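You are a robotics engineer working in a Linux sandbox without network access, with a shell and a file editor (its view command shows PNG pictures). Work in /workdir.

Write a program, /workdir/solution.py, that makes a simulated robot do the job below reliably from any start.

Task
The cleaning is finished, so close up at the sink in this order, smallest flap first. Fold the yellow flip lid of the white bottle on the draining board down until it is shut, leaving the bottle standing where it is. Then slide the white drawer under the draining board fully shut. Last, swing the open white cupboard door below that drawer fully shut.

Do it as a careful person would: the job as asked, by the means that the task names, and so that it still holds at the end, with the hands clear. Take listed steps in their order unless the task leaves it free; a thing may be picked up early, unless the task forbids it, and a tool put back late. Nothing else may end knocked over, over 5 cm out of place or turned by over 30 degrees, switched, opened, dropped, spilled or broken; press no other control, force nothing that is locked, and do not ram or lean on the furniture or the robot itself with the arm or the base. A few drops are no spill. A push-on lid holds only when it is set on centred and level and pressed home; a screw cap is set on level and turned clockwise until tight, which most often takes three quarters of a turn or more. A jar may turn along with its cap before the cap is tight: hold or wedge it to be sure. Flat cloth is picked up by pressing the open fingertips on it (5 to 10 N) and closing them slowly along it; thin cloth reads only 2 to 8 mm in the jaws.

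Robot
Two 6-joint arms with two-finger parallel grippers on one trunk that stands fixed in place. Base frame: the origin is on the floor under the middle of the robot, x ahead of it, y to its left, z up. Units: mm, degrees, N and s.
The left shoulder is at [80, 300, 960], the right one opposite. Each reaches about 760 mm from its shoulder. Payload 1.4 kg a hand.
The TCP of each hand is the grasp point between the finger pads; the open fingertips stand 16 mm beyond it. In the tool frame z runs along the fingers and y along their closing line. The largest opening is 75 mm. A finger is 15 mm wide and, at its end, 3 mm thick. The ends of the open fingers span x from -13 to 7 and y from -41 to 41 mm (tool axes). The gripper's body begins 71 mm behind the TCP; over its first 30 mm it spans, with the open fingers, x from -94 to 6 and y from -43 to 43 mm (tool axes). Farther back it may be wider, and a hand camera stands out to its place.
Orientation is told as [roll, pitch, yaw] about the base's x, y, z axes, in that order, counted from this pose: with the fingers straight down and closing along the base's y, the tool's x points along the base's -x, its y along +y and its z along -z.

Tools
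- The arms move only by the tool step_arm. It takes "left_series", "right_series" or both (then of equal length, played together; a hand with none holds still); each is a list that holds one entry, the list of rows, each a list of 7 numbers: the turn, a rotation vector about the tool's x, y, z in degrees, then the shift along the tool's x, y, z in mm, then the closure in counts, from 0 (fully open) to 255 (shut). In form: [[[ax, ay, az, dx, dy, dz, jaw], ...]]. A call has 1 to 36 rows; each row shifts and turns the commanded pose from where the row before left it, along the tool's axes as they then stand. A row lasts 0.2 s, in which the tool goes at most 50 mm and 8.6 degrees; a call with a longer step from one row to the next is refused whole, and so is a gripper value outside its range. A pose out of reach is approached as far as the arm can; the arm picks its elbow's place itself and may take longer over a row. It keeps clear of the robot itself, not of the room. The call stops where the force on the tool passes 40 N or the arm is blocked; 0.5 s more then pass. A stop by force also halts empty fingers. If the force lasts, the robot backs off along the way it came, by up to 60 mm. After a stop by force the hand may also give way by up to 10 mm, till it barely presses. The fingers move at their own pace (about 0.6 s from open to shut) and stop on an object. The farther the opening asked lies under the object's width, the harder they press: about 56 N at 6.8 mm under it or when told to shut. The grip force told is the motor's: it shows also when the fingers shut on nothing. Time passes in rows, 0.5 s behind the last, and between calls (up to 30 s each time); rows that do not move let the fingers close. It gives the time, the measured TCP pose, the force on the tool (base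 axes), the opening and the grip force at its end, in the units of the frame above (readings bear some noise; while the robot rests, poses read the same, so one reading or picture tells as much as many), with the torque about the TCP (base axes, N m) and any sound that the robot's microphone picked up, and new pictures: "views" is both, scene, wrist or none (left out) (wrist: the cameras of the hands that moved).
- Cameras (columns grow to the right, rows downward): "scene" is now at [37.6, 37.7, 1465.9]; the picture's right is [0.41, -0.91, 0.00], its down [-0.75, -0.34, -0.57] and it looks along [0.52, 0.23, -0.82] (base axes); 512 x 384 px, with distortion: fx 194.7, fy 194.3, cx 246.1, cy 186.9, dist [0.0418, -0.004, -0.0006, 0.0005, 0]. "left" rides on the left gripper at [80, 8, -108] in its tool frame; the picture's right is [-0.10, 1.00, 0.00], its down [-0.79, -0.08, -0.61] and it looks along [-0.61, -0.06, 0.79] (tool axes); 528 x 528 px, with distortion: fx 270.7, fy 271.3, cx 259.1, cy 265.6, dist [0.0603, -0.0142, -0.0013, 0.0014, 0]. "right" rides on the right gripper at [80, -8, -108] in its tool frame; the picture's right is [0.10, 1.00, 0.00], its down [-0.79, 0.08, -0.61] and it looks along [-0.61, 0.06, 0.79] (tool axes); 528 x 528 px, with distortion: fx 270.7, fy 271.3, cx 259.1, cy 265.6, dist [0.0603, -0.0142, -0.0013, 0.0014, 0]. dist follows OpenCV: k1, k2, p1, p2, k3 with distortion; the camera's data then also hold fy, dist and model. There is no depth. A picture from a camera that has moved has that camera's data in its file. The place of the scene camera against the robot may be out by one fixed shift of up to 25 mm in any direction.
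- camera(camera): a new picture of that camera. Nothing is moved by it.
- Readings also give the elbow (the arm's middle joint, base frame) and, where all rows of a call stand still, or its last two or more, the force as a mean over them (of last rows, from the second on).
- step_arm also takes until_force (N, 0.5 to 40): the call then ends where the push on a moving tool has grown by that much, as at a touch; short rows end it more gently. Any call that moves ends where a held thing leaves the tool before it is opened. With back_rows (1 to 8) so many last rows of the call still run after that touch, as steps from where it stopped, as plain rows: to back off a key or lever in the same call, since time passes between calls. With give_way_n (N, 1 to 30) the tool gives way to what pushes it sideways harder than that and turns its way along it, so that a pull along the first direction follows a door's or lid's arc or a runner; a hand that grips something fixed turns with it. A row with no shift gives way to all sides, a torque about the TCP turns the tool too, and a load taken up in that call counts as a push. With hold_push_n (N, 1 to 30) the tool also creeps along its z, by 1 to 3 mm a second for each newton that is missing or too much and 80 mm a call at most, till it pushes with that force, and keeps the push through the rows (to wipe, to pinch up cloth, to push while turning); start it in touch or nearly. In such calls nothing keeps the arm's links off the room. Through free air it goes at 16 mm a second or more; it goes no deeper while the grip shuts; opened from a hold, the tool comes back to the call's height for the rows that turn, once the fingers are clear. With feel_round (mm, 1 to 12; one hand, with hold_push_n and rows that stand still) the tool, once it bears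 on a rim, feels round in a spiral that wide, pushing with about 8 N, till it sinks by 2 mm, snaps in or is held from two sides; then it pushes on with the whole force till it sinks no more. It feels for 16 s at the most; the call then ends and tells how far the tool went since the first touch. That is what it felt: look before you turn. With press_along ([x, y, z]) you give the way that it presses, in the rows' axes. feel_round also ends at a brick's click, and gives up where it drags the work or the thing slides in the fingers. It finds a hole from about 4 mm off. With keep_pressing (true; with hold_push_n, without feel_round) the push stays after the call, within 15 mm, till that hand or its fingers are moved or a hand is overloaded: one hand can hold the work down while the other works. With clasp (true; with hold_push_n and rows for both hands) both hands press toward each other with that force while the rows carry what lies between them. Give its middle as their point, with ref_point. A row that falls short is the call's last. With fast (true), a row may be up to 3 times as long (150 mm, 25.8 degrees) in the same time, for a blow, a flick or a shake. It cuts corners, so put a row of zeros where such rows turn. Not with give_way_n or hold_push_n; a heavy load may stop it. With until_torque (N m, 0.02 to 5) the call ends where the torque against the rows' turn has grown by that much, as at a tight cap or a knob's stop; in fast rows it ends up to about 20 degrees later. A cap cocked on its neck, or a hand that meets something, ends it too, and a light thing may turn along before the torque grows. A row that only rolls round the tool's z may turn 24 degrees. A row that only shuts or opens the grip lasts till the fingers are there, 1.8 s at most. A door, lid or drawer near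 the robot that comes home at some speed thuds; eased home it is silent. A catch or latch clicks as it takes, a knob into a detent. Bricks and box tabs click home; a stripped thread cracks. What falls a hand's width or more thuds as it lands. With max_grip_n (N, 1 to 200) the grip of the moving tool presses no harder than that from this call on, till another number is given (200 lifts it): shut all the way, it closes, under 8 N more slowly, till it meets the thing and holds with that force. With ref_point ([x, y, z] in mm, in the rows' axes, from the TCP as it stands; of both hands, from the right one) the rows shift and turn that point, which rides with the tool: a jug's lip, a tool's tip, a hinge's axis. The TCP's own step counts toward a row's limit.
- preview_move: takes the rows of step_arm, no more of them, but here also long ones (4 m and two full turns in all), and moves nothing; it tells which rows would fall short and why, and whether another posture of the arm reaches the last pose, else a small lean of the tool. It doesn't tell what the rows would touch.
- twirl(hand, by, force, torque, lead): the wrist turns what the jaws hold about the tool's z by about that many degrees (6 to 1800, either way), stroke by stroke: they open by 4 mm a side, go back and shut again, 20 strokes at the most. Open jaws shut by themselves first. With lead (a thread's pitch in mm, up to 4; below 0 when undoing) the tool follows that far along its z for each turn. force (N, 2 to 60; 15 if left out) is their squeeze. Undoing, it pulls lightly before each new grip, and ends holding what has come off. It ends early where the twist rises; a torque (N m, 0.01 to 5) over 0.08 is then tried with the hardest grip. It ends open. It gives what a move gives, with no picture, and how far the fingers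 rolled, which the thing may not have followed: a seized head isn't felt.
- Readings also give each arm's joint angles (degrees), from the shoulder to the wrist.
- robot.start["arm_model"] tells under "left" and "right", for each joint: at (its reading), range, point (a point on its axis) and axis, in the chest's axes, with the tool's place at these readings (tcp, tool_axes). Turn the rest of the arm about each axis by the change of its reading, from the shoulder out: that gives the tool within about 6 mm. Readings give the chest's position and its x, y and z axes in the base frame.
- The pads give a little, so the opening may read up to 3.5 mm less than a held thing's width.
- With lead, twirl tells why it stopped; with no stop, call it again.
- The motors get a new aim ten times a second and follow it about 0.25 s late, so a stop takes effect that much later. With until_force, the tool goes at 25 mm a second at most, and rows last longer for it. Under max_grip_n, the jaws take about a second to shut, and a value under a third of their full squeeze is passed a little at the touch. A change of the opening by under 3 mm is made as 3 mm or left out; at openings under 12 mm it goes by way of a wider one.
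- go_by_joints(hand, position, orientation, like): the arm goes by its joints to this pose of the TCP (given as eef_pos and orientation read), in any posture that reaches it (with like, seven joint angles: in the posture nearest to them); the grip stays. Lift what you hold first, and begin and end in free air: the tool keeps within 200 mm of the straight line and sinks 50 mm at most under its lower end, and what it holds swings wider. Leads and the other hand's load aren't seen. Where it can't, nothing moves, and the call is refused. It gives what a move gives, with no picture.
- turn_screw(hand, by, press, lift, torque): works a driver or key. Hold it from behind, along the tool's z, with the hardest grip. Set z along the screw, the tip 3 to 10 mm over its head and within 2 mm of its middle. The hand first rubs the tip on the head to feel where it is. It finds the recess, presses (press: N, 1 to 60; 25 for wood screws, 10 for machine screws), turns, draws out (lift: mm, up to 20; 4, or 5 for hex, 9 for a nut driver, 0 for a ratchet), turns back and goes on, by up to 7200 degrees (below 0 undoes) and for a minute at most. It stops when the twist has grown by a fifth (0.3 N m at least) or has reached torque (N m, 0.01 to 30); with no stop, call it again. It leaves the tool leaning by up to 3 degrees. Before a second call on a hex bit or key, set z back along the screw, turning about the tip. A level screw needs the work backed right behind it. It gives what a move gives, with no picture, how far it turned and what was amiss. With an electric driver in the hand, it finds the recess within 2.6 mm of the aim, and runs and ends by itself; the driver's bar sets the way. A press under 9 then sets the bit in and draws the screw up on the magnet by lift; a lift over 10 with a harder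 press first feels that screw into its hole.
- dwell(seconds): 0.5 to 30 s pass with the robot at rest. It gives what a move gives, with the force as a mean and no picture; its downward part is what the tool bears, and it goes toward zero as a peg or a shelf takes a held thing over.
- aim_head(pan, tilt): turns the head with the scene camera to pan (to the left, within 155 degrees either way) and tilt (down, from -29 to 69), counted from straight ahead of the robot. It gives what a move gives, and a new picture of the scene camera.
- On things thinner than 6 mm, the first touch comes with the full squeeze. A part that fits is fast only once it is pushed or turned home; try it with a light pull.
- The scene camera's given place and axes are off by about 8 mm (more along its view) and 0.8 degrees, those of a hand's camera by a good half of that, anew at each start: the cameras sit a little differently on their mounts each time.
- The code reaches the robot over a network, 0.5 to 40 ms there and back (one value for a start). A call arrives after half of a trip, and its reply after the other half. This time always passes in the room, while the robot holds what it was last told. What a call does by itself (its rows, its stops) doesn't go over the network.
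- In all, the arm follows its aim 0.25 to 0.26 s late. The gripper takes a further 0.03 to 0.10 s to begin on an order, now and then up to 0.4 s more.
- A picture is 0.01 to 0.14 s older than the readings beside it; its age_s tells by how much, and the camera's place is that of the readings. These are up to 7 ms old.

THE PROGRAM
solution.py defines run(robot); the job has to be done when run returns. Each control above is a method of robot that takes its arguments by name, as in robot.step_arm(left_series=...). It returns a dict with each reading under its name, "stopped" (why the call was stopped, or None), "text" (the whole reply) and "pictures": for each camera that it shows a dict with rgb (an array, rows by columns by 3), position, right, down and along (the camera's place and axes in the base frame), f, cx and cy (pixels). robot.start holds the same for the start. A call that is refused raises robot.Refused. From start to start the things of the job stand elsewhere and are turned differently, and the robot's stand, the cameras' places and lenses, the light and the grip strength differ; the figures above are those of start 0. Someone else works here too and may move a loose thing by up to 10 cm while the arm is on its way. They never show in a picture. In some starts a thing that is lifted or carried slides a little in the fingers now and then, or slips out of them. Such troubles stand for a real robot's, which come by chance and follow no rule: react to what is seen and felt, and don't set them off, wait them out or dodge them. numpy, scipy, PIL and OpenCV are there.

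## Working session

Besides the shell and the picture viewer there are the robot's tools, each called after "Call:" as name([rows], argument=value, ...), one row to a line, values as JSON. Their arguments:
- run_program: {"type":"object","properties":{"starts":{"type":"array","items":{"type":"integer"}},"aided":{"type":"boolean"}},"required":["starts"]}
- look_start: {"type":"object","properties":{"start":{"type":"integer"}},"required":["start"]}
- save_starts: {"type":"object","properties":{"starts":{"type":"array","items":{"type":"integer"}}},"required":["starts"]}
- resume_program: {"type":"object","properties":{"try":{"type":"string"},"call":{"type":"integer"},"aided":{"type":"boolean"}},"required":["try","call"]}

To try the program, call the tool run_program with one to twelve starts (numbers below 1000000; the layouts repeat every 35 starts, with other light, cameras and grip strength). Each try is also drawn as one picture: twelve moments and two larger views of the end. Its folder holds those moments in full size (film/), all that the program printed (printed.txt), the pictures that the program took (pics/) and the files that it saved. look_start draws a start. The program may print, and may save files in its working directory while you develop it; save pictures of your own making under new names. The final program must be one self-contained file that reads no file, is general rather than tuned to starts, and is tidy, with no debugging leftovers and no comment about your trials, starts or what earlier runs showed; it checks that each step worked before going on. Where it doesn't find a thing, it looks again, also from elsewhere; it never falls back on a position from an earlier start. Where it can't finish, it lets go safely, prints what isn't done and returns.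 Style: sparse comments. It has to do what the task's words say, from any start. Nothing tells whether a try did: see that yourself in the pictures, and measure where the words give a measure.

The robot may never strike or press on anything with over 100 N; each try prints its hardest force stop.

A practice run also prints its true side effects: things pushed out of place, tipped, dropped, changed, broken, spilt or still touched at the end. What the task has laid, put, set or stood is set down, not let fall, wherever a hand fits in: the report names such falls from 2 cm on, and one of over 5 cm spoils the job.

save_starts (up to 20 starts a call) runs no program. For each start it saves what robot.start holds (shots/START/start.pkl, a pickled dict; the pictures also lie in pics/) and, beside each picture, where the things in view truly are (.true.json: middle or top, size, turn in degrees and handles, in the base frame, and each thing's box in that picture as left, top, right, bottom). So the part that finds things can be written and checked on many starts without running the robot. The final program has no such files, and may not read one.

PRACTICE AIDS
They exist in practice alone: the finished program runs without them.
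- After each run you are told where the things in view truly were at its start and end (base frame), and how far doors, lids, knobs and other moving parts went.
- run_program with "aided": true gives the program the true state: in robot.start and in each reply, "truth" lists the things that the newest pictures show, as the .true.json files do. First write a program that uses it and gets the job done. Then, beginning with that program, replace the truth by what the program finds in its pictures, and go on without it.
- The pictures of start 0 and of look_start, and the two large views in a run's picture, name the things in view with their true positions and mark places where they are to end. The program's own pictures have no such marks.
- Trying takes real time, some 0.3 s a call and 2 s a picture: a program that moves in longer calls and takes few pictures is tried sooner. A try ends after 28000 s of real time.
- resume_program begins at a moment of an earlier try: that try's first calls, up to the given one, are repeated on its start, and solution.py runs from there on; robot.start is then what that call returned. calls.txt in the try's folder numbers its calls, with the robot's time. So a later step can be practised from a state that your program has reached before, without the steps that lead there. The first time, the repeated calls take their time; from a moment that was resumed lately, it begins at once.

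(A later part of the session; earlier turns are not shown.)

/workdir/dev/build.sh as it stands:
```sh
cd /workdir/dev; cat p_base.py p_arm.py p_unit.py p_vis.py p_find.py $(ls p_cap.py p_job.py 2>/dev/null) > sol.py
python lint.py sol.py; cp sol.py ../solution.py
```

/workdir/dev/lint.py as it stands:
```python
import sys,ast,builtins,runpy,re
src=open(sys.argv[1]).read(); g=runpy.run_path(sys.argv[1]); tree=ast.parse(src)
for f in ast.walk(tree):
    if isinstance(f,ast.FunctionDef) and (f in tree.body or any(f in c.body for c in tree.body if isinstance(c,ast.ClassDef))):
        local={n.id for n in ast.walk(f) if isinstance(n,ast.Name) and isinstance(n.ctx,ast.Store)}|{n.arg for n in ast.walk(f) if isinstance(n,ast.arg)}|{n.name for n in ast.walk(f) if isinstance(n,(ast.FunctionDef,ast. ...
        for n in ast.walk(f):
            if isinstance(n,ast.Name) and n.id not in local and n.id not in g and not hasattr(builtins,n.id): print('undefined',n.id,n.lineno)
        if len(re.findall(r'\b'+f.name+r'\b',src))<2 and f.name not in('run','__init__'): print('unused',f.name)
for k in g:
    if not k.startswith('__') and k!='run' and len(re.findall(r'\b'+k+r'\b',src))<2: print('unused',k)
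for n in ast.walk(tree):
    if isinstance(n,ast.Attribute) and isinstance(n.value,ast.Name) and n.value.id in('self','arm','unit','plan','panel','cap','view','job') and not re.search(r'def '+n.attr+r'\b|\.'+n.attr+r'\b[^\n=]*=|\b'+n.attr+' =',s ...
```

```bash
cd /workdir; grep -n "self.force\|\.force\b" dev/p_*.py; cat dev/final.sh; sed -n 335,700p solution.py
```

```text
dev/p_arm.py:52:        self.force = np.array(reply[f"{self.hand}_contact_force"])
dev/p_arm.py:189:            note('     settle', miss, 'model', self.fk(self.q)[0] - self.p, 'aim q', self.ik(*aim)[0][1:4], 'q', self.q[1:4], 'F', self.force) #DEV
dev/p_job.py:300:        note('   main', self.unit.to_local(arm.tip), arm.force @ self.unit.R, arm.heard, TRUE(arm.reply)) #DEV
dev/p_job.py:307:            note('  ', standoff, self.unit.to_local(arm.tip), arm.force @ self.unit.R, arm.heard, TRUE(arm.reply)) #DEV
cd /workdir/dev; sh build.sh
python - <<'P'
import re
s=''.join(l for l in open('sol.py') if '#DEV' not in l)
s=re.sub(r'\n{4,}','\n\n\n',s)
s=re.sub(r'(?<=[^\n])\n\n(?=(class|def) )','\n\n\n',s)
open('final.py','w').write(s)
P
python lint.py final.py; awk 'length>100 {print NR": "length}' final.py; grep -n 'note(\|TRUE\|truth\|open(' final.py; cp final.py ../solution.py; wc -l ../solution.py
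                box([0, -PANEL_WIDTH, DOOR_Z[0]], [18, 0, DOOR_Z[1]], *hinged),
                box([-35, -361, 518], [0, -345, 632], *hinged)]

    def bottles(self, cap):
        """Room for the bottle, and for whatever stands behind it on the board."""
        front = self.to_local(cap.top)[0] + 90 if cap else 0
        behind = [box([front, -1300, 0], [600, 0, 1160], self.R, self.origin)]
        return behind + [box([-42, -42, -210], [42, 42, 48], self.R, cap.top)] if cap else behind


class Panel:
    """The drawer or the door, as something to push shut."""

    def __init__(self, unit, name):
        self.unit, self.name = unit, name
        if name == "drawer":
            self.spots = list(itertools.product((-65, -90, -305, -335), (735, 760, 780)))
        else:
            self.spots = list(itertools.product((-170, -210, -250, -290), (560, 600, 630)))

    def opening(self):
        return getattr(self.unit, self.name)

    def place(self, spots, opening):
        """Points on the face, the way they move as it shuts, and the heading of that way."""
        local = np.insert(np.asarray(spots, float), 0, 0, axis=-1)
        if self.name == "drawer":
            return self.unit.to_base(local - opening * X), self.unit.R @ X, self.unit.yaw
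        swing = turn(Z, -opening)
        return self.unit.to_base(local @ swing.T), self.unit.R @ swing @ X, self.unit.yaw - opening

    def pose(self, choice, opening, standoff):
        """Tool poses for choices of (y, z, heading, dip, roll)."""
        point, way, heading = self.place(choice[..., :2], opening)
        R = pointing((heading + self.unit.yaw) / 2 + choice[..., 2], choice[..., 3], choice[..., 4])
        return point - standoff * way - apply(R, TIP), R

    def plans(self, arms, extra):
        """Ways to push, best first: stiff at the wrist, with room around the hand."""
        full, found = self.opening(), []
        stages = [(0, -20), (full, STANDOFF), (0, 0), (full / 2, 0), (full, 0)]
        holds = list(itertools.product(range(-45, 46, 15), range(0, 51, 10), range(-80, 81, 40)))
        for arm in arms:
            choices = np.array([(*spot, *hold) for spot in self.spots for hold in holds], float)
            gap, cost = np.full(len(choices), np.inf), np.zeros(len(choices))
            for opening, standoff in stages:
                q, short = arm.ik(*self.pose(choices, opening, standoff))
                good = short < 1
                gap = np.minimum(gap, arm.clearance(q, ROBOT_BODY) - 10)
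                if standoff >= 0:
                    boxes = self.unit.boxes(**{self.name: opening}) + extra
                    gap = np.minimum(gap, arm.clearance(q, boxes, skip=8))
                    good &= arm.clearance(q, boxes, skip=4) > 3
                give = arm.give(q, 10 * self.place(choices[:, :2], opening)[1])
                cost = np.maximum(cost, np.linalg.norm(give[:, 3:], axis=1))
                good &= gap > 10
                choices, gap, cost = choices[good], gap[good], cost[good]
                if not len(choices):
                    break
            cost += 0.4 * np.maximum(45 - gap, 0) + np.abs(choices[:, 4]) / 80
            found += [(c, arm, choice) for c, choice in zip(cost, choices)]
        return sorted(found, key=lambda plan: plan[0])


def sample(image, pixels, *layer):
    """The image's values at the nearest pixels; zero outside it."""
    x, y = np.moveaxis(np.rint(np.clip(pixels, -1, 9999)).astype(int), -1, 0)
    inside = (x >= 0) & (y >= 0) & (x < image.shape[1]) & (y < image.shape[0])
    return image[y * inside, x * inside, *layer] * inside


class View:
    """A picture with its camera."""

    def __init__(self, picture):
        self.rgb = np.ascontiguousarray(picture["rgb"], np.uint8)
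        self.gray = cv2.cvtColor(self.rgb, cv2.COLOR_RGB2GRAY)
        self.position = np.array(picture["position"], float)
        axes = np.array([picture["right"], picture["down"], picture["along"]], float)
        self.R = Rotation.from_matrix(axes.T).as_matrix()
        self.focus = np.array([picture["f"], picture.get("fy", picture["f"])])
        self.centre = np.array([picture["cx"], picture["cy"]])
        self.dist = np.array(picture.get("dist", np.zeros(5)), float)

    def project(self, points):
        x, y, z = np.moveaxis((points - self.position) @ self.R, -1, 0)
        x, y = x / np.maximum(z, 1), y / np.maximum(z, 1)
        k1, k2, p1, p2, k3 = self.dist
        r2 = np.minimum(x * x + y * y, 3)
        gain = 1 + r2 * (k1 + r2 * (k2 + r2 * k3))
        bent = [x * gain + 2 * p1 * x * y + p2 * (r2 + 2 * x * x),
                y * gain + 2 * p2 * x * y + p1 * (r2 + 2 * y * y)]
        return np.stack(bent, -1) * self.focus + self.centre

    def rays(self, pixels):
        flat = ((np.reshape(pixels, (-1, 2)) - self.centre) / self.focus)[:, None]
        flat = cv2.undistortPoints(flat, np.eye(3), self.dist)[:, 0]
        rays = np.c_[flat, np.ones(len(flat))] @ self.R.T
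        return rays / np.linalg.norm(rays, axis=1, keepdims=True)

    @cached_property
    def doubled(self):
        return cv2.resize(self.gray, None, fx=2, fy=2, interpolation=cv2.INTER_CUBIC)

    @cached_property
    def unhidden(self):
        """1 wherever the robot's own black parts are not in the way."""
        black = cv2.morphologyEx(np.uint8(self.gray < 60), cv2.MORPH_OPEN, np.ones((11, 11)))
        return 1 - cv2.dilate(black, np.ones((9, 9)))

    def room_axes(self, guesses):
        """The room's three directions as the picture's straight edges show them, or None."""
        ends = cv2.createLineSegmentDetector(cv2.LSD_REFINE_STD, 0.7).detect(self.doubled)[0]
        if ends is None:
            return None
        ends = ends.reshape(-1, 2, 2) / 2 - 0.25
        length = np.linalg.norm(ends[:, 0] - ends[:, 1], axis=1)
        keep = (length > 10) & (sample(self.unhidden, ends.mean(1)) > 0)
        if keep.sum() < 12:
            return None
        normals = np.cross(self.rays(ends[keep, 0]), self.rays(ends[keep, 1]))
        normals /= np.linalg.norm(normals, axis=1, keepdims=True)
        weights = np.minimum(length[keep], 60) ** 1.5
        votes = np.exp(-(np.abs(normals @ guesses).min(-1) / 0.02) ** 2) @ weights
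        axes = guesses[votes.argmax()]
        for tolerance in np.radians(np.repeat([1.5, 1.0, 0.7, 0.5], 3)):
            along = axes.T[np.abs(normals @ axes).argmin(1)]
            miss = (normals * along).sum(1)
            J = np.cross(along, normals)
            Jw = J.T * weights / (1 + (miss / tolerance) ** 2) ** 2
            axes = from_rotvec(np.degrees(np.linalg.solve(Jw @ J + np.eye(3), -Jw @ miss))) @ axes
        return axes

    @cached_property
    def edge_nearness(self):
        """One over the distance to an edge, for 24 directions of the step from dark to light."""
        image = cv2.GaussianBlur(np.log(self.doubled + np.float32(40)), (0, 0), 1.3)
        dx, dy = (np.int16(1000 * cv2.Sobel(image, -1, *d)) for d in ((1, 0), (0, 1)))
        edges = cv2.Canny(dx, dy, 60, 120, L2gradient=True) > 0
        direction = np.degrees(np.arctan2(dy, dx))
        layers = [np.uint8(~edges | (np.abs(wrap(direction - 15 * i)) > 19)) for i in range(24)]
        return np.dstack([2 / (cv2.distanceTransform(layer, cv2.DIST_L2, 3) + 0.01)
                          for layer in layers])

    def support(self, edges, tolerance):
        """For short edges with the dark side on their left: how well the picture shows each."""
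        pixels = self.project(edges)
        direction = bearing(pixels[..., 1, :] - pixels[..., 0, :]) + 90
        layer = np.rint(direction / 15).astype(int) % 24
        near = (tolerance * sample(self.edge_nearness, 2 * pixels[..., 0, :] + 0.5, layer)) ** 2
        return near / (1 + near)

    @cached_property
    def yellow(self):
        """How yellow each pixel is, with the colour cast taken out; over 0.5 on yellow things."""
        image = cv2.GaussianBlur(self.rgb.astype(np.float32), (0, 0), 0.6)
        plain = image[(self.gray > np.median(self.gray)) & (image.max(-1) < 250)]
        cast = np.median(plain / plain.mean(1, keepdims=True), 0) if len(plain) else np.ones(3)
        r, g, b = np.moveaxis(image / cast.astype(np.float32), -1, 0)
        chroma = np.minimum(r, 1.4 * g) - b
        golden = (chroma > 0.4 * r) & (chroma > 30) & (g > 0.52 * r)
        peak = cv2.dilate(chroma * golden, np.ones((5, 5)))
        level = np.where(peak > 0, chroma / np.maximum(peak, 1), 0)
        return np.where(cv2.erode(np.uint8(golden), np.ones((3, 3))), 1, level).astype(np.float32)

    def yellow_outlines(self):
        """Outlines of yellow things, across glints and seams, but not where they are cut off."""
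        mask = np.uint8(cv2.resize(self.yellow, None, fx=3, fy=3) > 0.5)
        light = cv2.dilate(self.rgb.max(-1), np.ones((3, 3)))
        light = cv2.erode(light, np.ones((9, 9)), borderValue=0)
        count, groups = cv2.connectedComponents(cv2.dilate(mask, np.ones((25, 25))))
        areas, outlines = np.bincount(groups[mask > 0], minlength=count), []
        for group in np.flatnonzero(areas > 300):
            size = min(int(np.sqrt(areas[group]) / 14), 16) * 2 + 1
            disc = cv2.getStructuringElement(cv2.MORPH_ELLIPSE, (size, size))
            patch = cv2.morphologyEx(mask * (groups == group), cv2.MORPH_CLOSE, disc)
            contours = cv2.findContours(patch, cv2.RETR_EXTERNAL, cv2.CHAIN_APPROX_NONE)[0]
            pixels = (np.concatenate(contours)[:, 0] - 1) / 3
            outlines.append(pixels[sample(light, pixels) > 55])
        return [pixels for pixels in outlines if len(pixels) > 50]

    def fingertip(self, root, tip):
        """The best match for a dark finger's end near where it is expected: score and pixel."""
        root, tip = self.project(np.array([root, tip]))
        ahead = (tip - root) / np.linalg.norm(tip - root)
        grid = np.dstack(np.meshgrid(*[np.arange(-120, 121) / 3] * 2))
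        pixels = np.float32(tip + grid @ np.array([[-ahead[1], ahead[0]], ahead]))
        patch = np.clip(cv2.remap(self.gray, pixels, None, cv2.INTER_CUBIC), 30, 160)
        x, y = np.moveaxis(grid[84:133, 96:145], -1, 0)
        wedge = np.float32(np.clip(np.maximum(y, np.abs(x) + y / 2 - 1.8), -0.8, 0.8))
        match = cv2.matchTemplate(np.log(np.float32(patch)), wedge, cv2.TM_CCOEFF_NORMED)
        _, best, _, (column, row) = cv2.minMaxLoc(match)
        return best, pixels[row + 36, column + 24].tolist()


def trace(*corners, pitch=25.0, both=False):
    """Short edges along a line; with both, a thin dark line instead of a step."""
    corners, edges = np.array(corners, float), []
    for a, b in zip(corners, corners[1:]):
        length = np.linalg.norm(b - a)
        count = max(1, round(length / pitch))
        points = a + (np.arange(count)[:, None] + 0.5) / count * (b - a)
        for sign in (1, -1) if both else (1,):
            edges.append(np.stack([points, points + sign * (b - a) / length], 1))
    return np.concatenate(edges)


def basin(y):
    t = np.radians(np.arange(0, 361, 9))
    a, b = (np.sign(c) * np.abs(c) ** 0.53 for c in (np.cos(t), np.sin(t)))
    return trace(*np.c_[212 + 161 * a, y + 181 * b, np.full(len(t), 855)], pitch=40)


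def handle(*feet):
    a, b = np.insert(np.array(feet, float), 0, 0, axis=1)
    return trace(a, a - 28 * X, b - 28 * X, b, pitch=14, both=True)


FIXED_EDGES = np.concatenate([
    basin(-612), basin(-1018),
    trace([0, 0, 855], [0, -1230, 855], pitch=70),
    trace([0, 0, 105], [0, 0, 820], pitch=40),
    trace([0, 18, 820], [0, 18, 105], pitch=40),
    trace([0, -814, 820], [0, -814, 105], pitch=50, both=True),
    trace([0, -1224, 820], [0, -1224, 105], pitch=70),
    trace([0, -1224, 100], [0, -500, 100], pitch=60),
    trace([0, 20, 892], [0, 600, 892], pitch=30),
    trace([0, 600, 868], [0, 20, 868], pitch=30),
    trace([442, -737, 859], [392, -737, 859], [392, -892, 859], [442, -892, 859]),
    handle([-766, 605], [-766, 700])[::3], handle([-861, 605], [-861, 700])[::3]])
PANEL_EDGES = {
    "drawer": np.concatenate([
        handle([-148, 752], [-248, 752]),
        trace([16, -20, 824], [16, -380, 824], pitch=35),
        trace([0, -403, 824], [0, -403, 675], [0, -200, 675]),
        trace([0, 0, 675], [0, 0, 824])]),
    "door": np.concatenate([
        handle([-352, 525], [-352, 625]),
        trace([16, -180, 675], [16, -400, 675], pitch=20),
        trace([9, -404, 675], [9, -404, 105], pitch=50, both=True)])}


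def opening_seen(view, unit, name):
    """How far the drawer or the door stands open, and how well the picture bears that out."""
    trials = np.arange(-15, 250, 1.5) if name == "drawer" else np.arange(-2, 60, 0.25)
    edges = np.array([unit.on_panel(name, PANEL_EDGES[name], opening) for opening in trials])
    scores = view.support(edges, 1.2).mean(1)
    return trials[scores.argmax()], scores.max()


def find_unit(view):
    """The unit as the head's picture shows it, or None. The view is levelled on it."""
    axes = view.room_axes(turn(Z, np.arange(90.0)))
    if axes is None:
        return None
    view.R = turn(Z, bearing(axes[:, 0])) @ axes.T @ view.R
    floor = np.array(list(itertools.product(range(250, 1001, 20), range(-500, 1301, 20), [0])))
    steps = np.array(list(itertools.product(range(-3, 4), repeat=3)))
    fits = []
    for yaw in wrap(bearing(axes[:, 0]) + np.arange(0, 360, 90)):
        R = turn(Z, yaw)
        if R[:, 0] @ view.R[:, 2] < -0.2:
            continue
        edges, origins = FIXED_EDGES @ R.T, floor @ R.T + view.position * [1, 1, 0]
        rough = view.support(origins[:, None, None] + edges, 4).mean(1)
        for _ in range(8):
            origin = origins[rough.argmax()]
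            rough[np.linalg.norm(origins - origin, axis=1) < 70] = 0
            for step, tolerance in (12, 2.5), (4, 1.5), (1.5, 1.0):
                trials = origin + step * steps @ R.T
                scores = view.support(trials[:, None, None] + edges, tolerance).mean(1)
                origin = trials[scores.argmax()]
            unit = Unit(origin, yaw)
            unit.drawer, drawer_score = opening_seen(view, unit, "drawer")
            unit.door, door_score = opening_seen(view, unit, "door")
            if scores.max() > 0.35 and drawer_score > 0.45 and door_score > 0.35:
                fits.append((scores.max() + drawer_score + door_score, unit))
    score, unit = max(fits, key=lambda fit: fit[0], default=(0, None))
    if score < 1.45:
        return None
    view.position[2] -= unit.origin[2]
    unit.origin[2] = 0
    return unit


RING = turn(Z, np.arange(0, 360, 10.0)) @ X
COLLAR = np.r_[20 * RING, 20 * RING - 14.5 * Z]
LID = np.r_[19.75 * RING, 19.75 * RING + 9.6 * Z]
TAB = np.array(list(itertools.product((17, 23.2), (-6.8, 6.8), (2.4, 4.6))))
HINGE = np.array([-20.45, 0, 1.8])


class Cap:
    """The bottle's cap: the middle of its collar's top, the way its lid folds, the lid's angle."""

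    def __init__(self, top, heading, angle):
        self.top, self.heading, self.angle = np.array(top, float), heading, angle
        self.R = turn(Z, heading)

    def to_base(self, local):
        return self.top + np.asarray(local, float) @ self.R.T

    def on_lid(self, local):
        return self.to_base((local - HINGE) @ turn(Y, self.angle) + HINGE)

    def outline_distance(self, view, pixels):
        """Signed distance in pixels from the yellow parts' outline, negative inside."""
        def distance(points):
            return (reach - (view.project(points) @ RING[:, :2].T).max(0)).max(1)

        reach = pixels @ RING[:, :2].T
        collar = distance(self.to_base(COLLAR))
        if view.position[2] < self.top[2] + COLLAR[-1, 2]:
            collar = np.maximum(collar, -distance(self.to_base(COLLAR + COLLAR[-1] * Z)))
        return np.min([collar, distance(self.on_lid(LID)), distance(self.on_lid(TAB))], 0)

    def filled(self, view):
        """The share of the collar and the lid that shows yellow."""
        inner = np.r_[self.to_base(0.7 * COLLAR[:len(RING)] - 4 * Z), self.on_lid(0.7 * LID + Z)]
        return (sample(view.yellow, view.project(inner)) > 0.5).mean()


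def fit_cap(view, pixels, top, prior, slack):
    """The cap that best explains an outline, and its misfit. Prior and slack: x, y, z, heading."""
    def misfit(x, count, blur):
        some = pixels[::max(1, len(pixels) // count)]
        miss = (Cap(x[:3], *x[3:]).outline_distance(view, some) + 0.4) / blur
        miss = np.sign(miss) * np.sqrt(np.log1p(miss ** 2) / len(some))
        strayed = np.r_[x[:3] - prior[:3], wrap(x[3] - prior[3])] / slack
        return np.r_[miss, strayed, min(x[4] + 3, 0), max(x[4] - 125, 0)]

    def solve(x, count, blur):
        fit = least_squares(misfit, x, args=(count, blur), x_scale=[1, 1, 1, 4, 4], max_nfev=25)
        return 2 * fit.cost + 1 - Cap(fit.x[:3], *fit.x[3:]).filled(view), fit.x.tolist()

    starts = [[*(top + np.sin(np.radians(angle)) * (turn(Z, way) @ [10, 0, -8])), way, angle]
              for way in prior[3] + np.arange(0, min(360, slack[3]), 60)
              for angle in (100, 50, 20, 4)]
    rough = sorted(solve(x, 60, np.sqrt(len(pixels)) / 9) for x in starts)
    blur = max(0.7, 0.4 * view.focus[0] / np.linalg.norm(top - view.position))
    cost, x = min(solve(x, 250, blur) for _, x in rough[:3])
    for twist in -20, 20, wrap(prior[3] - x[3]):  # a mirrored heading gives nearly the same outline
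        cost, x = min((cost, x), solve([*x[:3], x[3] + twist, x[4]], 250, blur))
    return Cap(x[:3], wrap(x[3]), x[4]), cost


def find_cap(view, unit, last=None, steady=False):
    """The cap over the draining board, or None.

    From afar its height gives its distance, from nearby its size does. A low lid hardly shows
    its heading, so that is kept, and a steady cap is expected close to where it last was.
    """
    def over_board(point, slack):
        x, y, z = unit.to_local(point)
        return -50 < x < 480 and -450 < y < 50 and abs(z - CAP_TOP) < slack

    if last is None:
        prior, slack = [0, 0, CAP_TOP, 0], [np.inf, np.inf, 3, np.inf]
    elif steady:
        prior, slack = [*last.top, last.heading], [12, 12, 12, 15]
    else:
        prior, slack = [*last.top, last.heading], [500, 500, 150, 30 if last.angle < 45 else 400]
    found = []
    for pixels in view.yellow_outlines():
        ray = view.rays(pixels.mean(0))[0]
        if last is None:
```

```bash
cd /workdir; sed -i '52s/$/ #DEV/' dev/p_arm.py; sed -n 48,56p dev/p_arm.py; sh dev/final.sh; sed -n 699,1045p solution.py
```

```text
        self.p = np.array(reply[f"{self.hand}_eef_pos"])
        rpy = reply[f"{self.hand}_orientation"]
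        self.R = Rotation.from_euler("xyz", rpy, degrees=True).as_matrix() @ FINGERS_DOWN
        self.q = np.array(reply[f"{self.hand}_joint angles"])[self.moving]
        self.force = np.array(reply[f"{self.hand}_contact_force"]) #DEV
        self.tip = self.p + self.R @ TIP

    def fk(self, q):
        """TCP, tool axes, and a point and the axis of each joint."""
1042 ../solution.py
        if last is None:
            top = view.position + ray * (CAP_TOP + 8 - view.position[2]) / min(ray[2], -0.01)
        else:
            top = view.position + ray * np.linalg.norm(last.top - view.position)
        if over_board(top, 80):
            cap, misfit = fit_cap(view, pixels, top, prior, slack)
            if misfit < 2.5 and cap.filled(view) > 0.5 and over_board(cap.top, 45):
                found.append((misfit, cap))
    return min(found, key=lambda fit: fit[0])[1] if found else None


class HandCamera:
    """A hand's camera, trued up on the hand's own fingertips and on the room's straight edges."""

    TILTS = from_rotvec(np.array(list(itertools.product(np.arange(-7.5, 8, 1.5), repeat=3))))

    def __init__(self, arm):
        self.arm, self.shift, self.tilt = arm, None, np.eye(3)
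        self.sightings = [(-np.inf, None)] * 2
        self.calibrate(View(arm.reply["pictures"][arm.hand]))

    def calibrate(self, view):
        """Finds the camera's place on its mount from its best sightings of the open fingertips."""
        arm = self.arm
        if self.shift is not None or arm.reply[f"{arm.hand}_width"] < 74:
            return
        tips = arm.p + OPEN_TIPS @ arm.R.T
        self.sightings = [max(best, view.fingertip(tip - 16 * arm.R[:, 2], tip))
                          for best, tip in zip(self.sightings, tips)]
        scores, pixels = zip(*self.sightings)
        rays = view.rays(pixels)
        across = np.eye(3) - rays[:, :, None] * rays[:, None]
        place = np.linalg.solve(across.sum(0), apply(across, tips).sum(0))
        agree = np.linalg.norm(apply(across, tips - place)) < 2
        if min(scores) > 0.85 and agree and np.linalg.norm(place - view.position) < 20:
            self.shift = (place - view.position) @ arm.R

    def view(self, unit, spot):
        """A view that is true relative to a spot of the open hand as it is read."""
        arm = self.arm
        if arm.jaw != OPEN:
            arm.jaw = OPEN
            arm.step([STILL])
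        arm.step([STILL], views="wrist")
        view = View(arm.reply["pictures"][arm.hand])
        self.calibrate(view)
        if self.shift is not None:
            view.position += arm.R @ self.shift
        axes = view.room_axes(self.TILTS @ unit.R)
        if axes is not None and np.linalg.norm(rotvec(unit.R @ axes.T)) < 10:
            self.tilt = unit.R @ axes.T
        pivot = arm.p + arm.R @ spot
        view.position, view.R = pivot + self.tilt @ (view.position - pivot), self.tilt @ view.R
        return view


# Places of the finger pad as (along the fold, above the collar, drawn back along the fingers).
FAR_LOOKS = [(-20, 30, 150), (10, 70, 160), (-40, 0, 150)]
NEAR_LOOK = (-54, 27, 45)
FOLD = [(-54, 27, 0), (-18, 27, 0), (-4, 22, 0), (6, 16, 0)]
HOVER = (11, 20, 0)
# Presses on the lid as (force in N, place along the fold).
PRESSES = [(8, 11), (12, 11), (16, 11), (20, 11), (24, 13), (28, 14), (33, 14), (38, 14)]


class LidPlan:
    """A way to hold the open hand at the cap.

    The hand is rolled: its upper finger bears on the lid, the lower one trails behind the hinge.
    """

    def __init__(self, arm, R, pad, short=0.0):
        self.arm, self.R, self.pad, self.short = arm, R, pad, short

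    def pose(self, cap, place):
        along, above, back = place
        return cap.to_base([along, 0, above]) - apply(self.R, self.pad + back * Z), self.R

    def pad_on(self, cap):
        return (self.arm.p + self.arm.R @ self.pad - cap.top) @ cap.R

    @classmethod
    def ranked(cls, arms, unit, cap, best_slant, in_use):
        """Best first: dipped so that the tip bears, across the fold, and not at full stretch."""
        slant, dip, side = np.array(list(itertools.product(
            range(20, 126, 5), (12, 10, 8, 6, 4, 2, 0, -2), (1, -1))), float).T
        R = pointing(cap.heading - side * slant, dip, side * 40)
        pads, found = PAD + np.outer(side - 1, PAD * Y), []
        for arm in arms:
            good, short, elbow = np.ones(len(R), bool), 0, 180
            for place in FAR_LOOKS[0], NEAR_LOOK, FOLD[0], HOVER:
                q, miss = arm.ik(*cls(arm, R, pads).pose(cap, place))
                good &= (miss < 5 if place[2] else miss < 60)
                good &= arm.clearance(q, unit.boxes() + ROBOT_BODY) > 25
                short, elbow = np.maximum(short, miss), np.minimum(elbow, q[:, 2])
            cost = (3 * short + np.maximum(44 - elbow, 0) / 4 + np.abs(q[:, 4] - 90) / 20
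                    + np.abs(slant - best_slant) / 10 + np.maximum(slant - 90, 0) / 3
                    - np.minimum(dip, 4 + dip / 2) - 3 * (arm is in_use))
            found += [(cost[i], cls(arm, R[i], pads[i], short[i])) for i in np.flatnonzero(good)]
        return [plan for _, plan in sorted(found, key=lambda pair: pair[0])]


class Job:
    def __init__(self, robot):
        self.robot = robot
        self.arms = [Arm(robot, hand) for hand in ("left", "right")]
        self.cameras = {arm: HandCamera(arm) for arm in self.arms}
        self.pan = robot.start["head pan, tilt"][0]
        self.head_shift = np.zeros(3)
        self.unit = self.cap = None
        self.slants = itertools.cycle((80, 65, 90))
        self.lid_clicked = False

    def obstacles(self):
        return self.unit.boxes() + self.unit.bottles(self.cap)

    def stow(self, but=None):
        for arm in self.arms:
            if arm is but or np.abs(arm.q - STOWED).max() < 8:
                continue
            arm.jaw = SHUT
            if self.unit is None:
                arm.fold_up()
            elif not arm.travel(STOWED, self.obstacles()):
                arm.back_off()
                if not arm.travel(STOWED, self.obstacles()):
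                    raise Failed(f"there is no way back for the {arm.hand} arm")

    def head_views(self):
        """Pictures from the head that show the unit, in one direction after another."""
        self.stow()
        for turned, tilt in (0, 52), (-15, 45), (15, 58), (-40, 50), (40, 50), (-80, 50), (80, 50):
            reply = self.robot.aim_head(pan=float(np.clip(self.pan + turned, -150, 150)), tilt=tilt)
            view = View(reply["pictures"]["scene"])
            view.position += self.head_shift
            unit = find_unit(view)
            if unit:
                self.unit = unit
                yield view

    def survey(self):
        view = next(self.head_views(), None)
        if view is None:
            raise Failed("the sink unit is not to be seen")
        return view

    def search_cap(self):
        """Looks for the cap with the head, and failing that with a hand."""
        for view in itertools.islice(self.head_views(), 3):
            cap = find_cap(view, self.unit)
            if cap:
                return cap
        self.cap = None
        if self.unit is None:
            raise Failed("the sink unit is not to be seen")
        middle = Cap(self.unit.to_base([150, -PANEL_WIDTH / 2, CAP_TOP]), self.unit.yaw, 90)
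        for arm, slant in itertools.product(self.arms, (0, -35, 35)):
            R = pointing(self.unit.yaw + slant, 20)
            q, short = arm.ik(middle.top + 30 * Z - 260 * R[:, 2], R)
            self.stow(but=arm)
            boxes = self.obstacles()
            if short < 1 and arm.clearance(q, boxes) > 20 and arm.travel(q, boxes):
                cap = find_cap(self.cameras[arm].view(self.unit, TIP), self.unit, middle)
                if cap:
                    return cap
        raise Failed("the bottle's cap is not to be seen")

    def look_at_cap(self, plan, steady=False):
        """Updates the cap from the hand's camera and tells how far it was from its place."""
        for _ in range(2):
            view = self.cameras[plan.arm].view(self.unit, plan.pad)
            cap = find_cap(view, self.unit, self.cap, steady)
            if cap:
                break
        else:
            raise Failed("the hand does not see the bottle's cap")
        turned = abs(wrap(cap.heading - self.cap.heading) * np.sin(np.radians(cap.angle)))
        moved, self.cap = np.hypot(np.linalg.norm(cap.top - self.cap.top), turned), cap
        return moved

    def check_cap(self, plan, steady=True):
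        if self.look_at_cap(plan, steady) > 15:
            raise Failed("the bottle is not where it was")

    def approach_cap(self):
        """Comes up to the cap in steps, and starts over if it is not where it was."""
        arm, moved, slant = None, np.inf, next(self.slants)
        for far_look in 3 * FAR_LOOKS:
            for plan in LidPlan.ranked(self.arms, self.unit, self.cap, slant, arm)[:6]:
                sure = plan.arm is arm and moved < 60 and self.cameras[arm].shift is not None
                place = NEAR_LOOK if sure else far_look
                self.stow(but=plan.arm)
                if plan.arm.travel(plan.arm.ik(*plan.pose(self.cap, place))[0], self.obstacles()):
                    break
            else:
                raise Failed("the bottle is out of reach")
            arm = plan.arm
            moved = self.look_at_cap(plan)
            if sure and moved < 15:
                if plan.short > 10:
                    raise Failed("the bottle is out of reach")
                return plan
        raise Failed("the bottle's place could not be made sure of")

    def fold_lid(self, plan):
        """Strokes over the lid from behind its hinge."""
        arm = plan.arm
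        for _ in range(3):
            arm.settle(*plan.pose(self.cap, FOLD[0]), plan.pad)
            self.check_cap(plan, steady=False)
            _, aside, above = plan.pad_on(self.cap)
            if abs(aside) < 10 and abs(above - FOLD[0][1]) < 7:
                break
        else:
            raise Failed("the finger could not be brought behind the lid")
        arm.move([arm.nearest(*plan.pose(self.cap, place)) for place in FOLD[1:]], 7)
        self.check_cap(plan)

    def touch_lid(self, plan, spot, afresh):
        """Lays the fingertip on the lid, that far toward its free edge, unless it lies there."""
        arm = plan.arm

        def lies_on_lid(slack):
            along, aside, above = plan.pad_on(self.cap)
            return np.hypot(along - spot, aside) < slack and 6 < above < 19

        for slack in 0 if afresh else 4, 4, 4, 5, 6:
            if "click" in arm.heard or lies_on_lid(slack):
                return
            if self.cap.angle > 55:
                raise Failed("the lid did not fold down")
            arm.move([arm.nearest(arm.p + (HOVER[1] + 3 - plan.pad_on(self.cap)[2]) * Z, arm.R)], 7)
            arm.settle(*plan.pose(self.cap, (spot, *HOVER[1:])), plan.pad)
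            arm.move([arm.nearest(arm.p + (4 - plan.pad_on(self.cap)[2]) * Z, arm.R)], 5)
            self.check_cap(plan)
        if "click" not in arm.heard and not lies_on_lid(6):
            raise Failed("the finger could not be laid on the lid")

    def press_lid(self, plan):
        """Presses harder and harder until the catch takes."""
        smooth = True
        for force, spot in PRESSES:
            self.touch_lid(plan, spot, afresh=not smooth)
            if "click" not in plan.arm.heard:
                smooth = plan.arm.bear(-force * Z, plan.pad)
            if "click" in plan.arm.heard:
                return
            self.check_cap(plan)

    def leave_cap(self, plan):
        """Lifts the finger well clear before drawing it back, as it would drag the bottle over."""
        arm = plan.arm
        start, R = arm.p, arm.R
        for lift in 30, 45, 60:
            arm.move([arm.nearest(start + lift * Z, R)], 8)
            if arm.p[2] - start[2] > 20:
                break
        arm.move([arm.nearest(arm.aim[0] - back * R[:, 2], R) for back in (40, 130)], 20)

    def lid_is_shut(self):
        return self.cap.angle < (15 if self.lid_clicked else 1)

    def shut_lid(self):
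        last = self.cap
        cap = self.search_cap()
        self.cap = Cap(cap.top, last.heading, last.angle) if last and last.angle < 45 else cap
        plan = self.approach_cap()
        if not self.lid_is_shut():
            plan.arm.heard = ""
            try:
                self.fold_lid(plan)
                self.press_lid(plan)
            finally:
                self.lid_clicked |= "click" in plan.arm.heard
                self.leave_cap(plan)
            self.check_cap(plan)
        if not self.lid_is_shut():
            raise Failed("the lid does not snap shut")
        self.match_head_to_hand()

    def match_head_to_hand(self):
        """Takes out the head camera's shift, from where it and the hand see the cap."""
        cap = find_cap(self.survey(), self.unit)
        if cap and np.linalg.norm((self.cap.top - cap.top)[:2]) < 45:
            shift = (self.cap.top - cap.top) * [1, 1, 0]
            self.head_shift += shift
            self.unit.origin += shift

    def push(self, panel, force):
        """Eases the panel home with the shut fingertips, and returns what was heard."""
        opening, inward = panel.opening(), self.unit.R[:, 0]
        for _, arm, choice in panel.plans(self.arms, self.unit.bottles(self.cap))[:6]:
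            if arm.travel(arm.ik(*panel.pose(choice, opening, STANDOFF))[0], self.obstacles()):
                break
        else:
            raise Failed(f"the {panel.name} is out of reach")
        arm.heard = ""
        path = [panel.pose(choice, opening * share, 22) for share in (1, 0.5, 0)]
        free, stalls = arm.move(path, 6, until_force=20 + force / 2), 0
        for standoff in range(15, -42, -7):
            if not free or stalls == 2:
                break
            before = arm.tip
            free = arm.move([arm.nearest(*panel.pose(choice, 0, standoff))], 2, until_force=12)
            stalls = stalls + 1 if (arm.tip - before) @ inward < 3.5 else 0
        if force:
            arm.bear(force * inward)
        arm.move([arm.nearest(arm.p - STANDOFF * inward, arm.aim[1])], 15)
        return arm.heard

    def shut_panel(self, name, leeway):
        for force in 0, 15, 25, 33:
            heard = self.push(Panel(self.unit, name), force)
            self.survey()
            if getattr(self.unit, name) < leeway and (heard or force):
                return
        raise Failed(f"the {name} does not go fully shut")

    def attempt(self, step, tries=3):
        """Runs a step until it works, looking afresh each time."""
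        for again in range(tries):
            try:
                if again:
                    self.survey()
                step()
                return True
            except (Failed, self.robot.Refused) as trouble:
                print("Setback:", trouble)
                for arm in self.arms:
                    arm.anchor()
        return False


def run(robot):
    job = Job(robot)
    steps = {"the bottle's lid": job.shut_lid,
             "the drawer": lambda: job.shut_panel("drawer", 9),
             "the cupboard door": lambda: job.shut_panel("door", 7)}
    undone = list(itertools.dropwhile(lambda name: job.attempt(steps[name]), steps))
    if undone:
        job.attempt(job.stow)
        print("Not shut:", ", ".join(undone))
    else:
        print("The lid, the drawer and the door are shut.")
```

```bash
cd /workdir; sed -n 1,335p solution.py
```

```text
"""Shuts the bottle's flip lid, then the drawer, then the cupboard door of the sink unit.

Lengths are in mm, angles in degrees. The unit's frame has its origin on the floor under the
door's hinge, with x into the unit, y to the left along its front and z up.
"""
import itertools
from contextlib import suppress
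from functools import cached_property

import cv2
import numpy as np
from scipy.optimize import least_squares
from scipy.spatial.transform import Rotation

X, Y, Z = np.eye(3)
FINGERS_DOWN = np.diag([-1.0, 1.0, -1.0])
OPEN, SHUT = 0, 255
STILL = [0.0] * 6
STOWED = np.array([-60.0, -25, 120, 60, 90, 0])
TIP = np.array([-3.0, 0.0, 16.0])
PAD = np.array([7.0, 37.5, 14.0])  # the spot on an open finger that bears on the lid
OPEN_TIPS = np.array([[5.7, -38.6, 16.0], [5.7, 38.6, 16.0]])
STIFFNESS = np.array([80.0, 80.0, 80.0, 10.0, 10.0, 10.0])  # of the joints, N m/rad
FINGER_BALLS = np.array(
    [[x, side * y, z, r]
     for x, y, z, r in [(-3, 38, 9, 8), (-7, 35, -10, 14), (-16, 26, -35, 24), (-30, 12, -60, 34)]
     for side in (-1, 1)], float)
HAND_BALLS = np.array(
    [*[[x, y, -86, 19] for x in (-82, -44, -6) for y in (-32, 32)],
     [-44, 0, -125, 36], [-44, 0, -165, 40], [40, 0, -140, 16], [88, 0, -120, 32]], float)

BOARD_Z = 859.0
PANEL_WIDTH = 400.0
DRAWER_Z = (680.0, 824.0)
DOOR_Z = (105.0, 675.0)
CAP_TOP = BOARD_Z + 205.0
STANDOFF = 55.0


class Failed(Exception):
    pass


def turn(axis, degrees):
    """Rotation matrices about a unit axis, one for each angle."""
    k = np.cross(np.eye(3), axis)
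    t = np.radians(degrees)[..., None, None]
    return np.eye(3) + np.sin(t) * k + (1 - np.cos(t)) * (k @ k)


def rotvec(R):
    flat = Rotation.from_matrix(R.reshape(-1, 3, 3)).as_rotvec(degrees=True)
    return flat.reshape(R.shape[:-1])


def from_rotvec(degrees):
    return Rotation.from_rotvec(degrees, degrees=True).as_matrix()


def apply(R, v):
    return (R @ np.asarray(v, float)[..., None])[..., 0]


def bearing(v):
    return np.degrees(np.arctan2(v[..., 1], v[..., 0]))


def wrap(degrees):
    return (degrees + 180) % 360 - 180


def pointing(heading, dip, roll=0.0):
    """Tool axes with the fingers along a heading, dipped below the level."""
    return turn(Z, heading) @ turn(Y, np.subtract(dip, 90)) @ FINGERS_DOWN @ turn(Z, roll)


def box(low, high, R=np.eye(3), origin=np.zeros(3)):
    low, high = np.array(low, float), np.array(high, float)
    return origin + R @ (low + high) / 2, R, (high - low) / 2


ROBOT_BODY = [box([-150, -415, 865], [152, 415, 895]), box([-90, -90, 0], [90, 90, 870]),
              box([-60, -50, 890], [50, 50, 1400]), box([-110, -110, 1370], [110, 110, 1550])]


def rows_through(poses, step, swing):
    """Rows of even pace that lead from the first pose through the others."""
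    p, R = (np.array(part) for part in zip(*poses))
    turns = rotvec(R[:-1].mT @ R[1:])
    pace = np.maximum(np.linalg.norm(np.diff(p, axis=0), axis=1) / step,
                      np.linalg.norm(turns, axis=1) / swing) + 1e-6
    marks = np.r_[0, pace.cumsum()]
    rows, (p0, R0) = [], poses[0]
    for mark in np.linspace(0, marks[-1], int(marks[-1]) + 2)[1:]:
        i = min(np.searchsorted(marks, mark), len(pace)) - 1
        t = (mark - marks[i]) / pace[i]
        p1, R1 = p[i] + t * (p[i + 1] - p[i]), R[i] @ from_rotvec(t * turns[i])
        rows.append([*rotvec(R0.T @ R1).tolist(), *((p1 - p0) @ R0).tolist()])
        p0, R0 = p1, R1
    return rows


def joint_step(Jt, miss):
    """Damped least squares for the transposed Jacobian."""
    return np.degrees(np.linalg.solve(Jt @ Jt.mT + 50 * np.eye(6), Jt @ miss[..., None]))[..., 0]


class Arm:
    """Kinematics and motion of one arm."""

    def __init__(self, robot, hand):
        model = robot.start["arm_model"][hand]
        chest = np.array(robot.start["chest position"])
        self.robot, self.hand = robot, hand
        self.moving = [i for i, (low, high) in enumerate(model["range"]) if high > low]
        self.at, span, points, axes = (
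            np.array(model[key])[self.moving] for key in ("at", "range", "point", "axis"))
        self.low = span[:, 0] + [10, 10, 26, 5, 15, 8]
        self.high = span[:, 1] - [10, 15, 8, 5, 15, 8]
        self.points = points + chest
        self.axes = axes / np.linalg.norm(axes, axis=1, keepdims=True)
        self.tcp = np.array(model["tcp"]) + chest
        self.tool = Rotation.from_matrix(np.array(model["tool_axes"]).T).as_matrix()
        self.read(robot.start)
        self.aim = self.p, self.R
        self.jaw, self.heard = SHUT, ""
        self.rng = np.random.default_rng(0)

    def read(self, reply):
        self.reply = reply
        self.p = np.array(reply[f"{self.hand}_eef_pos"])
        rpy = reply[f"{self.hand}_orientation"]
        self.R = Rotation.from_euler("xyz", rpy, degrees=True).as_matrix() @ FINGERS_DOWN
        self.q = np.array(reply[f"{self.hand}_joint angles"])[self.moving]
        self.tip = self.p + self.R @ TIP

    def fk(self, q):
        """TCP, tool axes, and a point and the axis of each joint."""
        R = np.broadcast_to(np.eye(3), q.shape[:-1] + (3, 3))
        shift, points, axes = 0.0, [], []
        for i in range(6):
            points.append(R @ self.points[i] + shift)
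            axes.append(R @ self.axes[i])
            R = R @ turn(self.axes[i], q[..., i] - self.at[i])
            shift = points[-1] - R @ self.points[i]
        return R @ self.tcp + shift, R @ self.tool, np.stack(points, -2), np.stack(axes, -2)

    def ik(self, p, R):
        """Joint angles for the poses, and by how much each falls short."""
        shape = np.broadcast_shapes(p.shape[:-1], R.shape[:-2])
        q = np.tile([0.0, 30, 100, 0, 90, 0], shape + (1,))
        wrist = p + apply(R, [-44, 0, -166])
        q[..., 0] = bearing(wrist - self.points[0]) * self.axes[0, 2]
        for _ in range(30):
            tcp, tool, points, axes = self.fk(q)
            miss = np.concatenate([p - tcp, 200 * np.radians(rotvec(R @ tool.mT))], -1)
            short = np.linalg.norm(miss, axis=-1)
            if (short < 0.3).all():
                break
            Jt = np.concatenate([np.cross(axes, tcp[..., None, :] - points), 200 * axes], -1)
            wanted = q + joint_step(Jt, miss)
            stopped = (wanted < self.low) | (wanted > self.high)
            step = (np.clip(wanted, self.low, self.high) - q) * stopped
            step += joint_step(Jt * ~stopped[..., None], miss - apply(Jt.mT, np.radians(step)))
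            step /= np.maximum(1, np.abs(step).max(-1, keepdims=True) / 25)
            q = np.clip(q + step, self.low, self.high)
        return q, short

    def give(self, q, force, spot=TIP):
        """Joint offsets that make a spot of the hand bear on something with that force."""
        tcp, tool, points, axes = self.fk(q)
        levers = np.cross(axes, (tcp + apply(tool, spot))[..., None, :] - points) / 1000
        return np.degrees(apply(levers, force) / STIFFNESS)

    def balls(self, q):
        """Centres and radii of balls that cover the arm, fingertips first."""
        tcp, tool, points, _ = self.fk(q)
        own = np.r_[FINGER_BALLS * [1, self.jaw == OPEN, 1, 1], HAND_BALLS]
        hand = tcp[..., None, :] + own[:, :3] @ tool.mT
        links = [(1, 0.6, 42), (1, 0.8, 45), (2, 0, 55), (2, 0.25, 60), (2, 0.5, 50),
                 (2, 0.75, 45), (3, 0, 45), (4, 0, 45)]
        arm = np.stack([points[..., i, :] * (1 - t) + points[..., i + 1, :] * t
                        for i, t, _ in links], -2)
        return np.concatenate([hand, arm], -2), np.r_[own[:, 3], [r for *_, r in links]]

    def clearance(self, q, boxes, skip=0):
        centres, radii = self.balls(q)
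        centres, radii = centres[..., skip:, :], radii[skip:]
        gap = np.full(q.shape[:-1], np.inf)
        for middle, R, half in boxes:
            out = np.abs((centres - middle) @ R) - half
            away = np.linalg.norm(np.maximum(out, 0), axis=-1) + np.minimum(out.max(-1), 0)
            gap = np.minimum(gap, (away - radii).min(-1))
        return gap

    def route(self, goal, boxes):
        """A short joint path to the goal with room to spare, or None."""
        boxes = boxes + ROBOT_BODY
        ends = self.clearance(np.array([self.q, goal]), boxes)
        t = np.linspace(0, 1, 25)[:, None]
        best, best_cost = None, np.inf
        middle = np.array([self.q + (goal - self.q) * k for k in (1 / 3, 2 / 3)])
        for spread in (25, 25, 15, 10, 6):
            scatter = self.rng.normal(0, spread, (150, 2, 6)) * self.rng.uniform(0, 2, (150, 1, 1))
            vias = middle + scatter
            vias[0] = middle
            vias = np.clip(vias, self.low, self.high)
            paths = ((1 - t) ** 3 * self.q + 3 * t * (1 - t) ** 2 * vias[:, :1]
                     + 3 * t ** 2 * (1 - t) * vias[:, 1:] + t ** 3 * goal)
            hops = np.linalg.norm(np.diff(self.fk(paths)[0], axis=1), axis=-1)
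            gone = np.pad(hops.cumsum(1), ((0, 0), (1, 0)))
            wanted = np.minimum(ends[0] - 3 + gone / 5, ends[1] - 3 + (gone[:, -1:] - gone) / 5)
            gaps = self.clearance(paths, boxes)
            tight = np.maximum(np.minimum(wanted, 50) - gaps, 0).max(1)
            cost = np.linalg.norm(np.diff(paths, axis=1), axis=-1).sum(1) + 15 * tight
            i = cost.argmin()
            if cost[i] < best_cost:
                best_cost, middle = cost[i], vias[i]
                best = paths[i] if gaps[i].min() > min(ends.min() - 6, 20) else None
            if i == 0 and tight[0] == 0:
                break
        return best

    def poses(self, path):
        return list(zip(*self.fk(np.asarray(path))[:2]))

    def nearest(self, p, R):
        """The pose itself, or the nearest one within reach."""
        return self.fk(self.ik(p, R)[0])[:2]

    def series(self, rows):
        return {f"{self.hand}_series": [[[*row, self.jaw] for row in rows]]}

    def step(self, rows, **options):
        """One call of step_arm; False where the arm was stopped or fell short."""
        self.read(self.robot.step_arm(**self.series(rows), **options))
        self.heard += str(self.reply.get("heard", ""))
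        if self.reply["stopped"] or any("short" in key for key in self.reply):
            self.anchor()
            return False
        return True

    def anchor(self):
        """Sets the commanded pose to the present one, as rows count from it."""
        self.aim = self.p, self.R
        position, orientation, like = (
            self.reply[f"{self.hand}_{key}"] for key in ("eef_pos", "orientation", "joint angles"))
        with suppress(self.robot.Refused):
            self.read(self.robot.go_by_joints(
                hand=self.hand, position=position, orientation=orientation, like=like))

    def passable(self, poses):
        series = self.series(rows_through([self.aim, *poses], 60, 10)[:36])
        return not any("would fall short" in key for key in self.robot.preview_move(**series))

    def move(self, poses, step=35.0, **options):
        rows = rows_through([self.aim, *poses], step, 7)
        self.aim = poses[-1]
        return all(self.step(rows[i:i + 36], **options) for i in range(0, len(rows), 36))

    def settle(self, p, R, spot):
        """Brings a spot of the hand to its place in a pose close by, despite sag and friction."""
        aim = self.nearest(p, R)
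        goal, miss, gain = aim[0] + aim[1] @ spot, np.zeros(3), 1.0
        for _ in range(6):
            free = self.move([aim], 12)
            last, miss = miss, goal - self.p - self.R @ spot
            if not free or np.linalg.norm(miss / [2, 2, 5]) < 1:
                break
            if miss @ last < 0:
                gain = max(gain / 2, 0.4)
            aim = self.nearest(aim[0] + gain * miss, R)
        self.move([(self.p, self.R)], 12)

    def travel(self, goal, boxes):
        """Goes round the boxes to the joint angles; False where there is no way."""
        path = self.route(goal, boxes)
        if path is None or not self.passable(self.poses(path[1:])):
            return False
        if not self.move(self.poses(path[1:])):
            raise Failed(f"the {self.hand} arm was held up on its way")
        return True

    def bear(self, force, spot=TIP):
        """Bears for a moment on what the spot touches. The joints act as springs."""
        offsets = np.linspace(0, 1, 9)[1:, None] * self.give(self.q, force, spot)
        ramp = [self.aim, *self.poses(self.ik(*self.aim)[0] + offsets)]
        pace = np.clip(np.linalg.norm(force) / 4 - 1, 4, 8)
        rows = rows_through(ramp, 6 * pace, pace) + [STILL] * 3 + rows_through(ramp[::-1], 45, 7)
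        return len(rows) <= 36 and self.passable(ramp[1:]) and self.step(rows)

    def back_off(self):
        self.anchor()
        self.move([self.nearest(self.p - STANDOFF * self.R[:, 2], self.R)], 15)

    def fold_up(self):
        """Lifts the hand, draws it in and swings it out of the head's view."""
        self.anchor()
        lifted = self.ik(self.p + [-20, 0, 40], self.R)[0]
        drawn_in = STOWED * [0, 1, 1, 1, 1, 1]
        path = np.r_[np.linspace(lifted, drawn_in, 6), np.linspace(drawn_in, STOWED, 8)[1:]]
        if not self.move(self.poses(path)):
            raise Failed(f"the {self.hand} arm was held up on its way")


class Unit:
    """The sink unit: its place, and how far its drawer and door stand open."""

    def __init__(self, origin, yaw, drawer=0.0, door=0.0):
        self.origin, self.yaw, self.R = np.array(origin, float), yaw, turn(Z, yaw)
        self.drawer, self.door = drawer, door

    def to_base(self, local):
        return np.asarray(local, float) @ self.R.T + self.origin

    def to_local(self, point):
        return (point - self.origin) @ self.R

    def on_panel(self, name, local, opening):
        """Where points of the shut drawer or door lie when it is that far open."""
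        return self.to_base(local - opening * X if name == "drawer" else local @ turn(Z, opening))

    def boxes(self, drawer=None, door=None):
        drawer = self.drawer if drawer is None else drawer
        door = self.door if door is None else door
        fixed, hinged = (self.R, self.origin), (self.R @ turn(Z, -door), self.origin)
        return [box([0, -2000, 0], [600, 0, BOARD_Z], *fixed),
                box([-6, -2000, DRAWER_Z[1]], [600, 0, BOARD_Z + 5], *fixed),
                box([-5, 0, 0], [600, 1500, 905], *fixed),
                box([200, 0, 0], [600, 1500, 2000], *fixed),
                box([-35, -2000, 620], [0, -740, 790], *fixed),
                box([-drawer, -PANEL_WIDTH, DRAWER_Z[0]], [50, 0, DRAWER_Z[1]], *fixed),
                box([-drawer - 35, -255, 744], [0, -141, 760], *fixed),
                box([0, -PANEL_WIDTH, DOOR_Z[0]], [18, 0, DOOR_Z[1]], *hinged),
                box([-35, -361, 518], [0, -345, 632], *hinged)]
```

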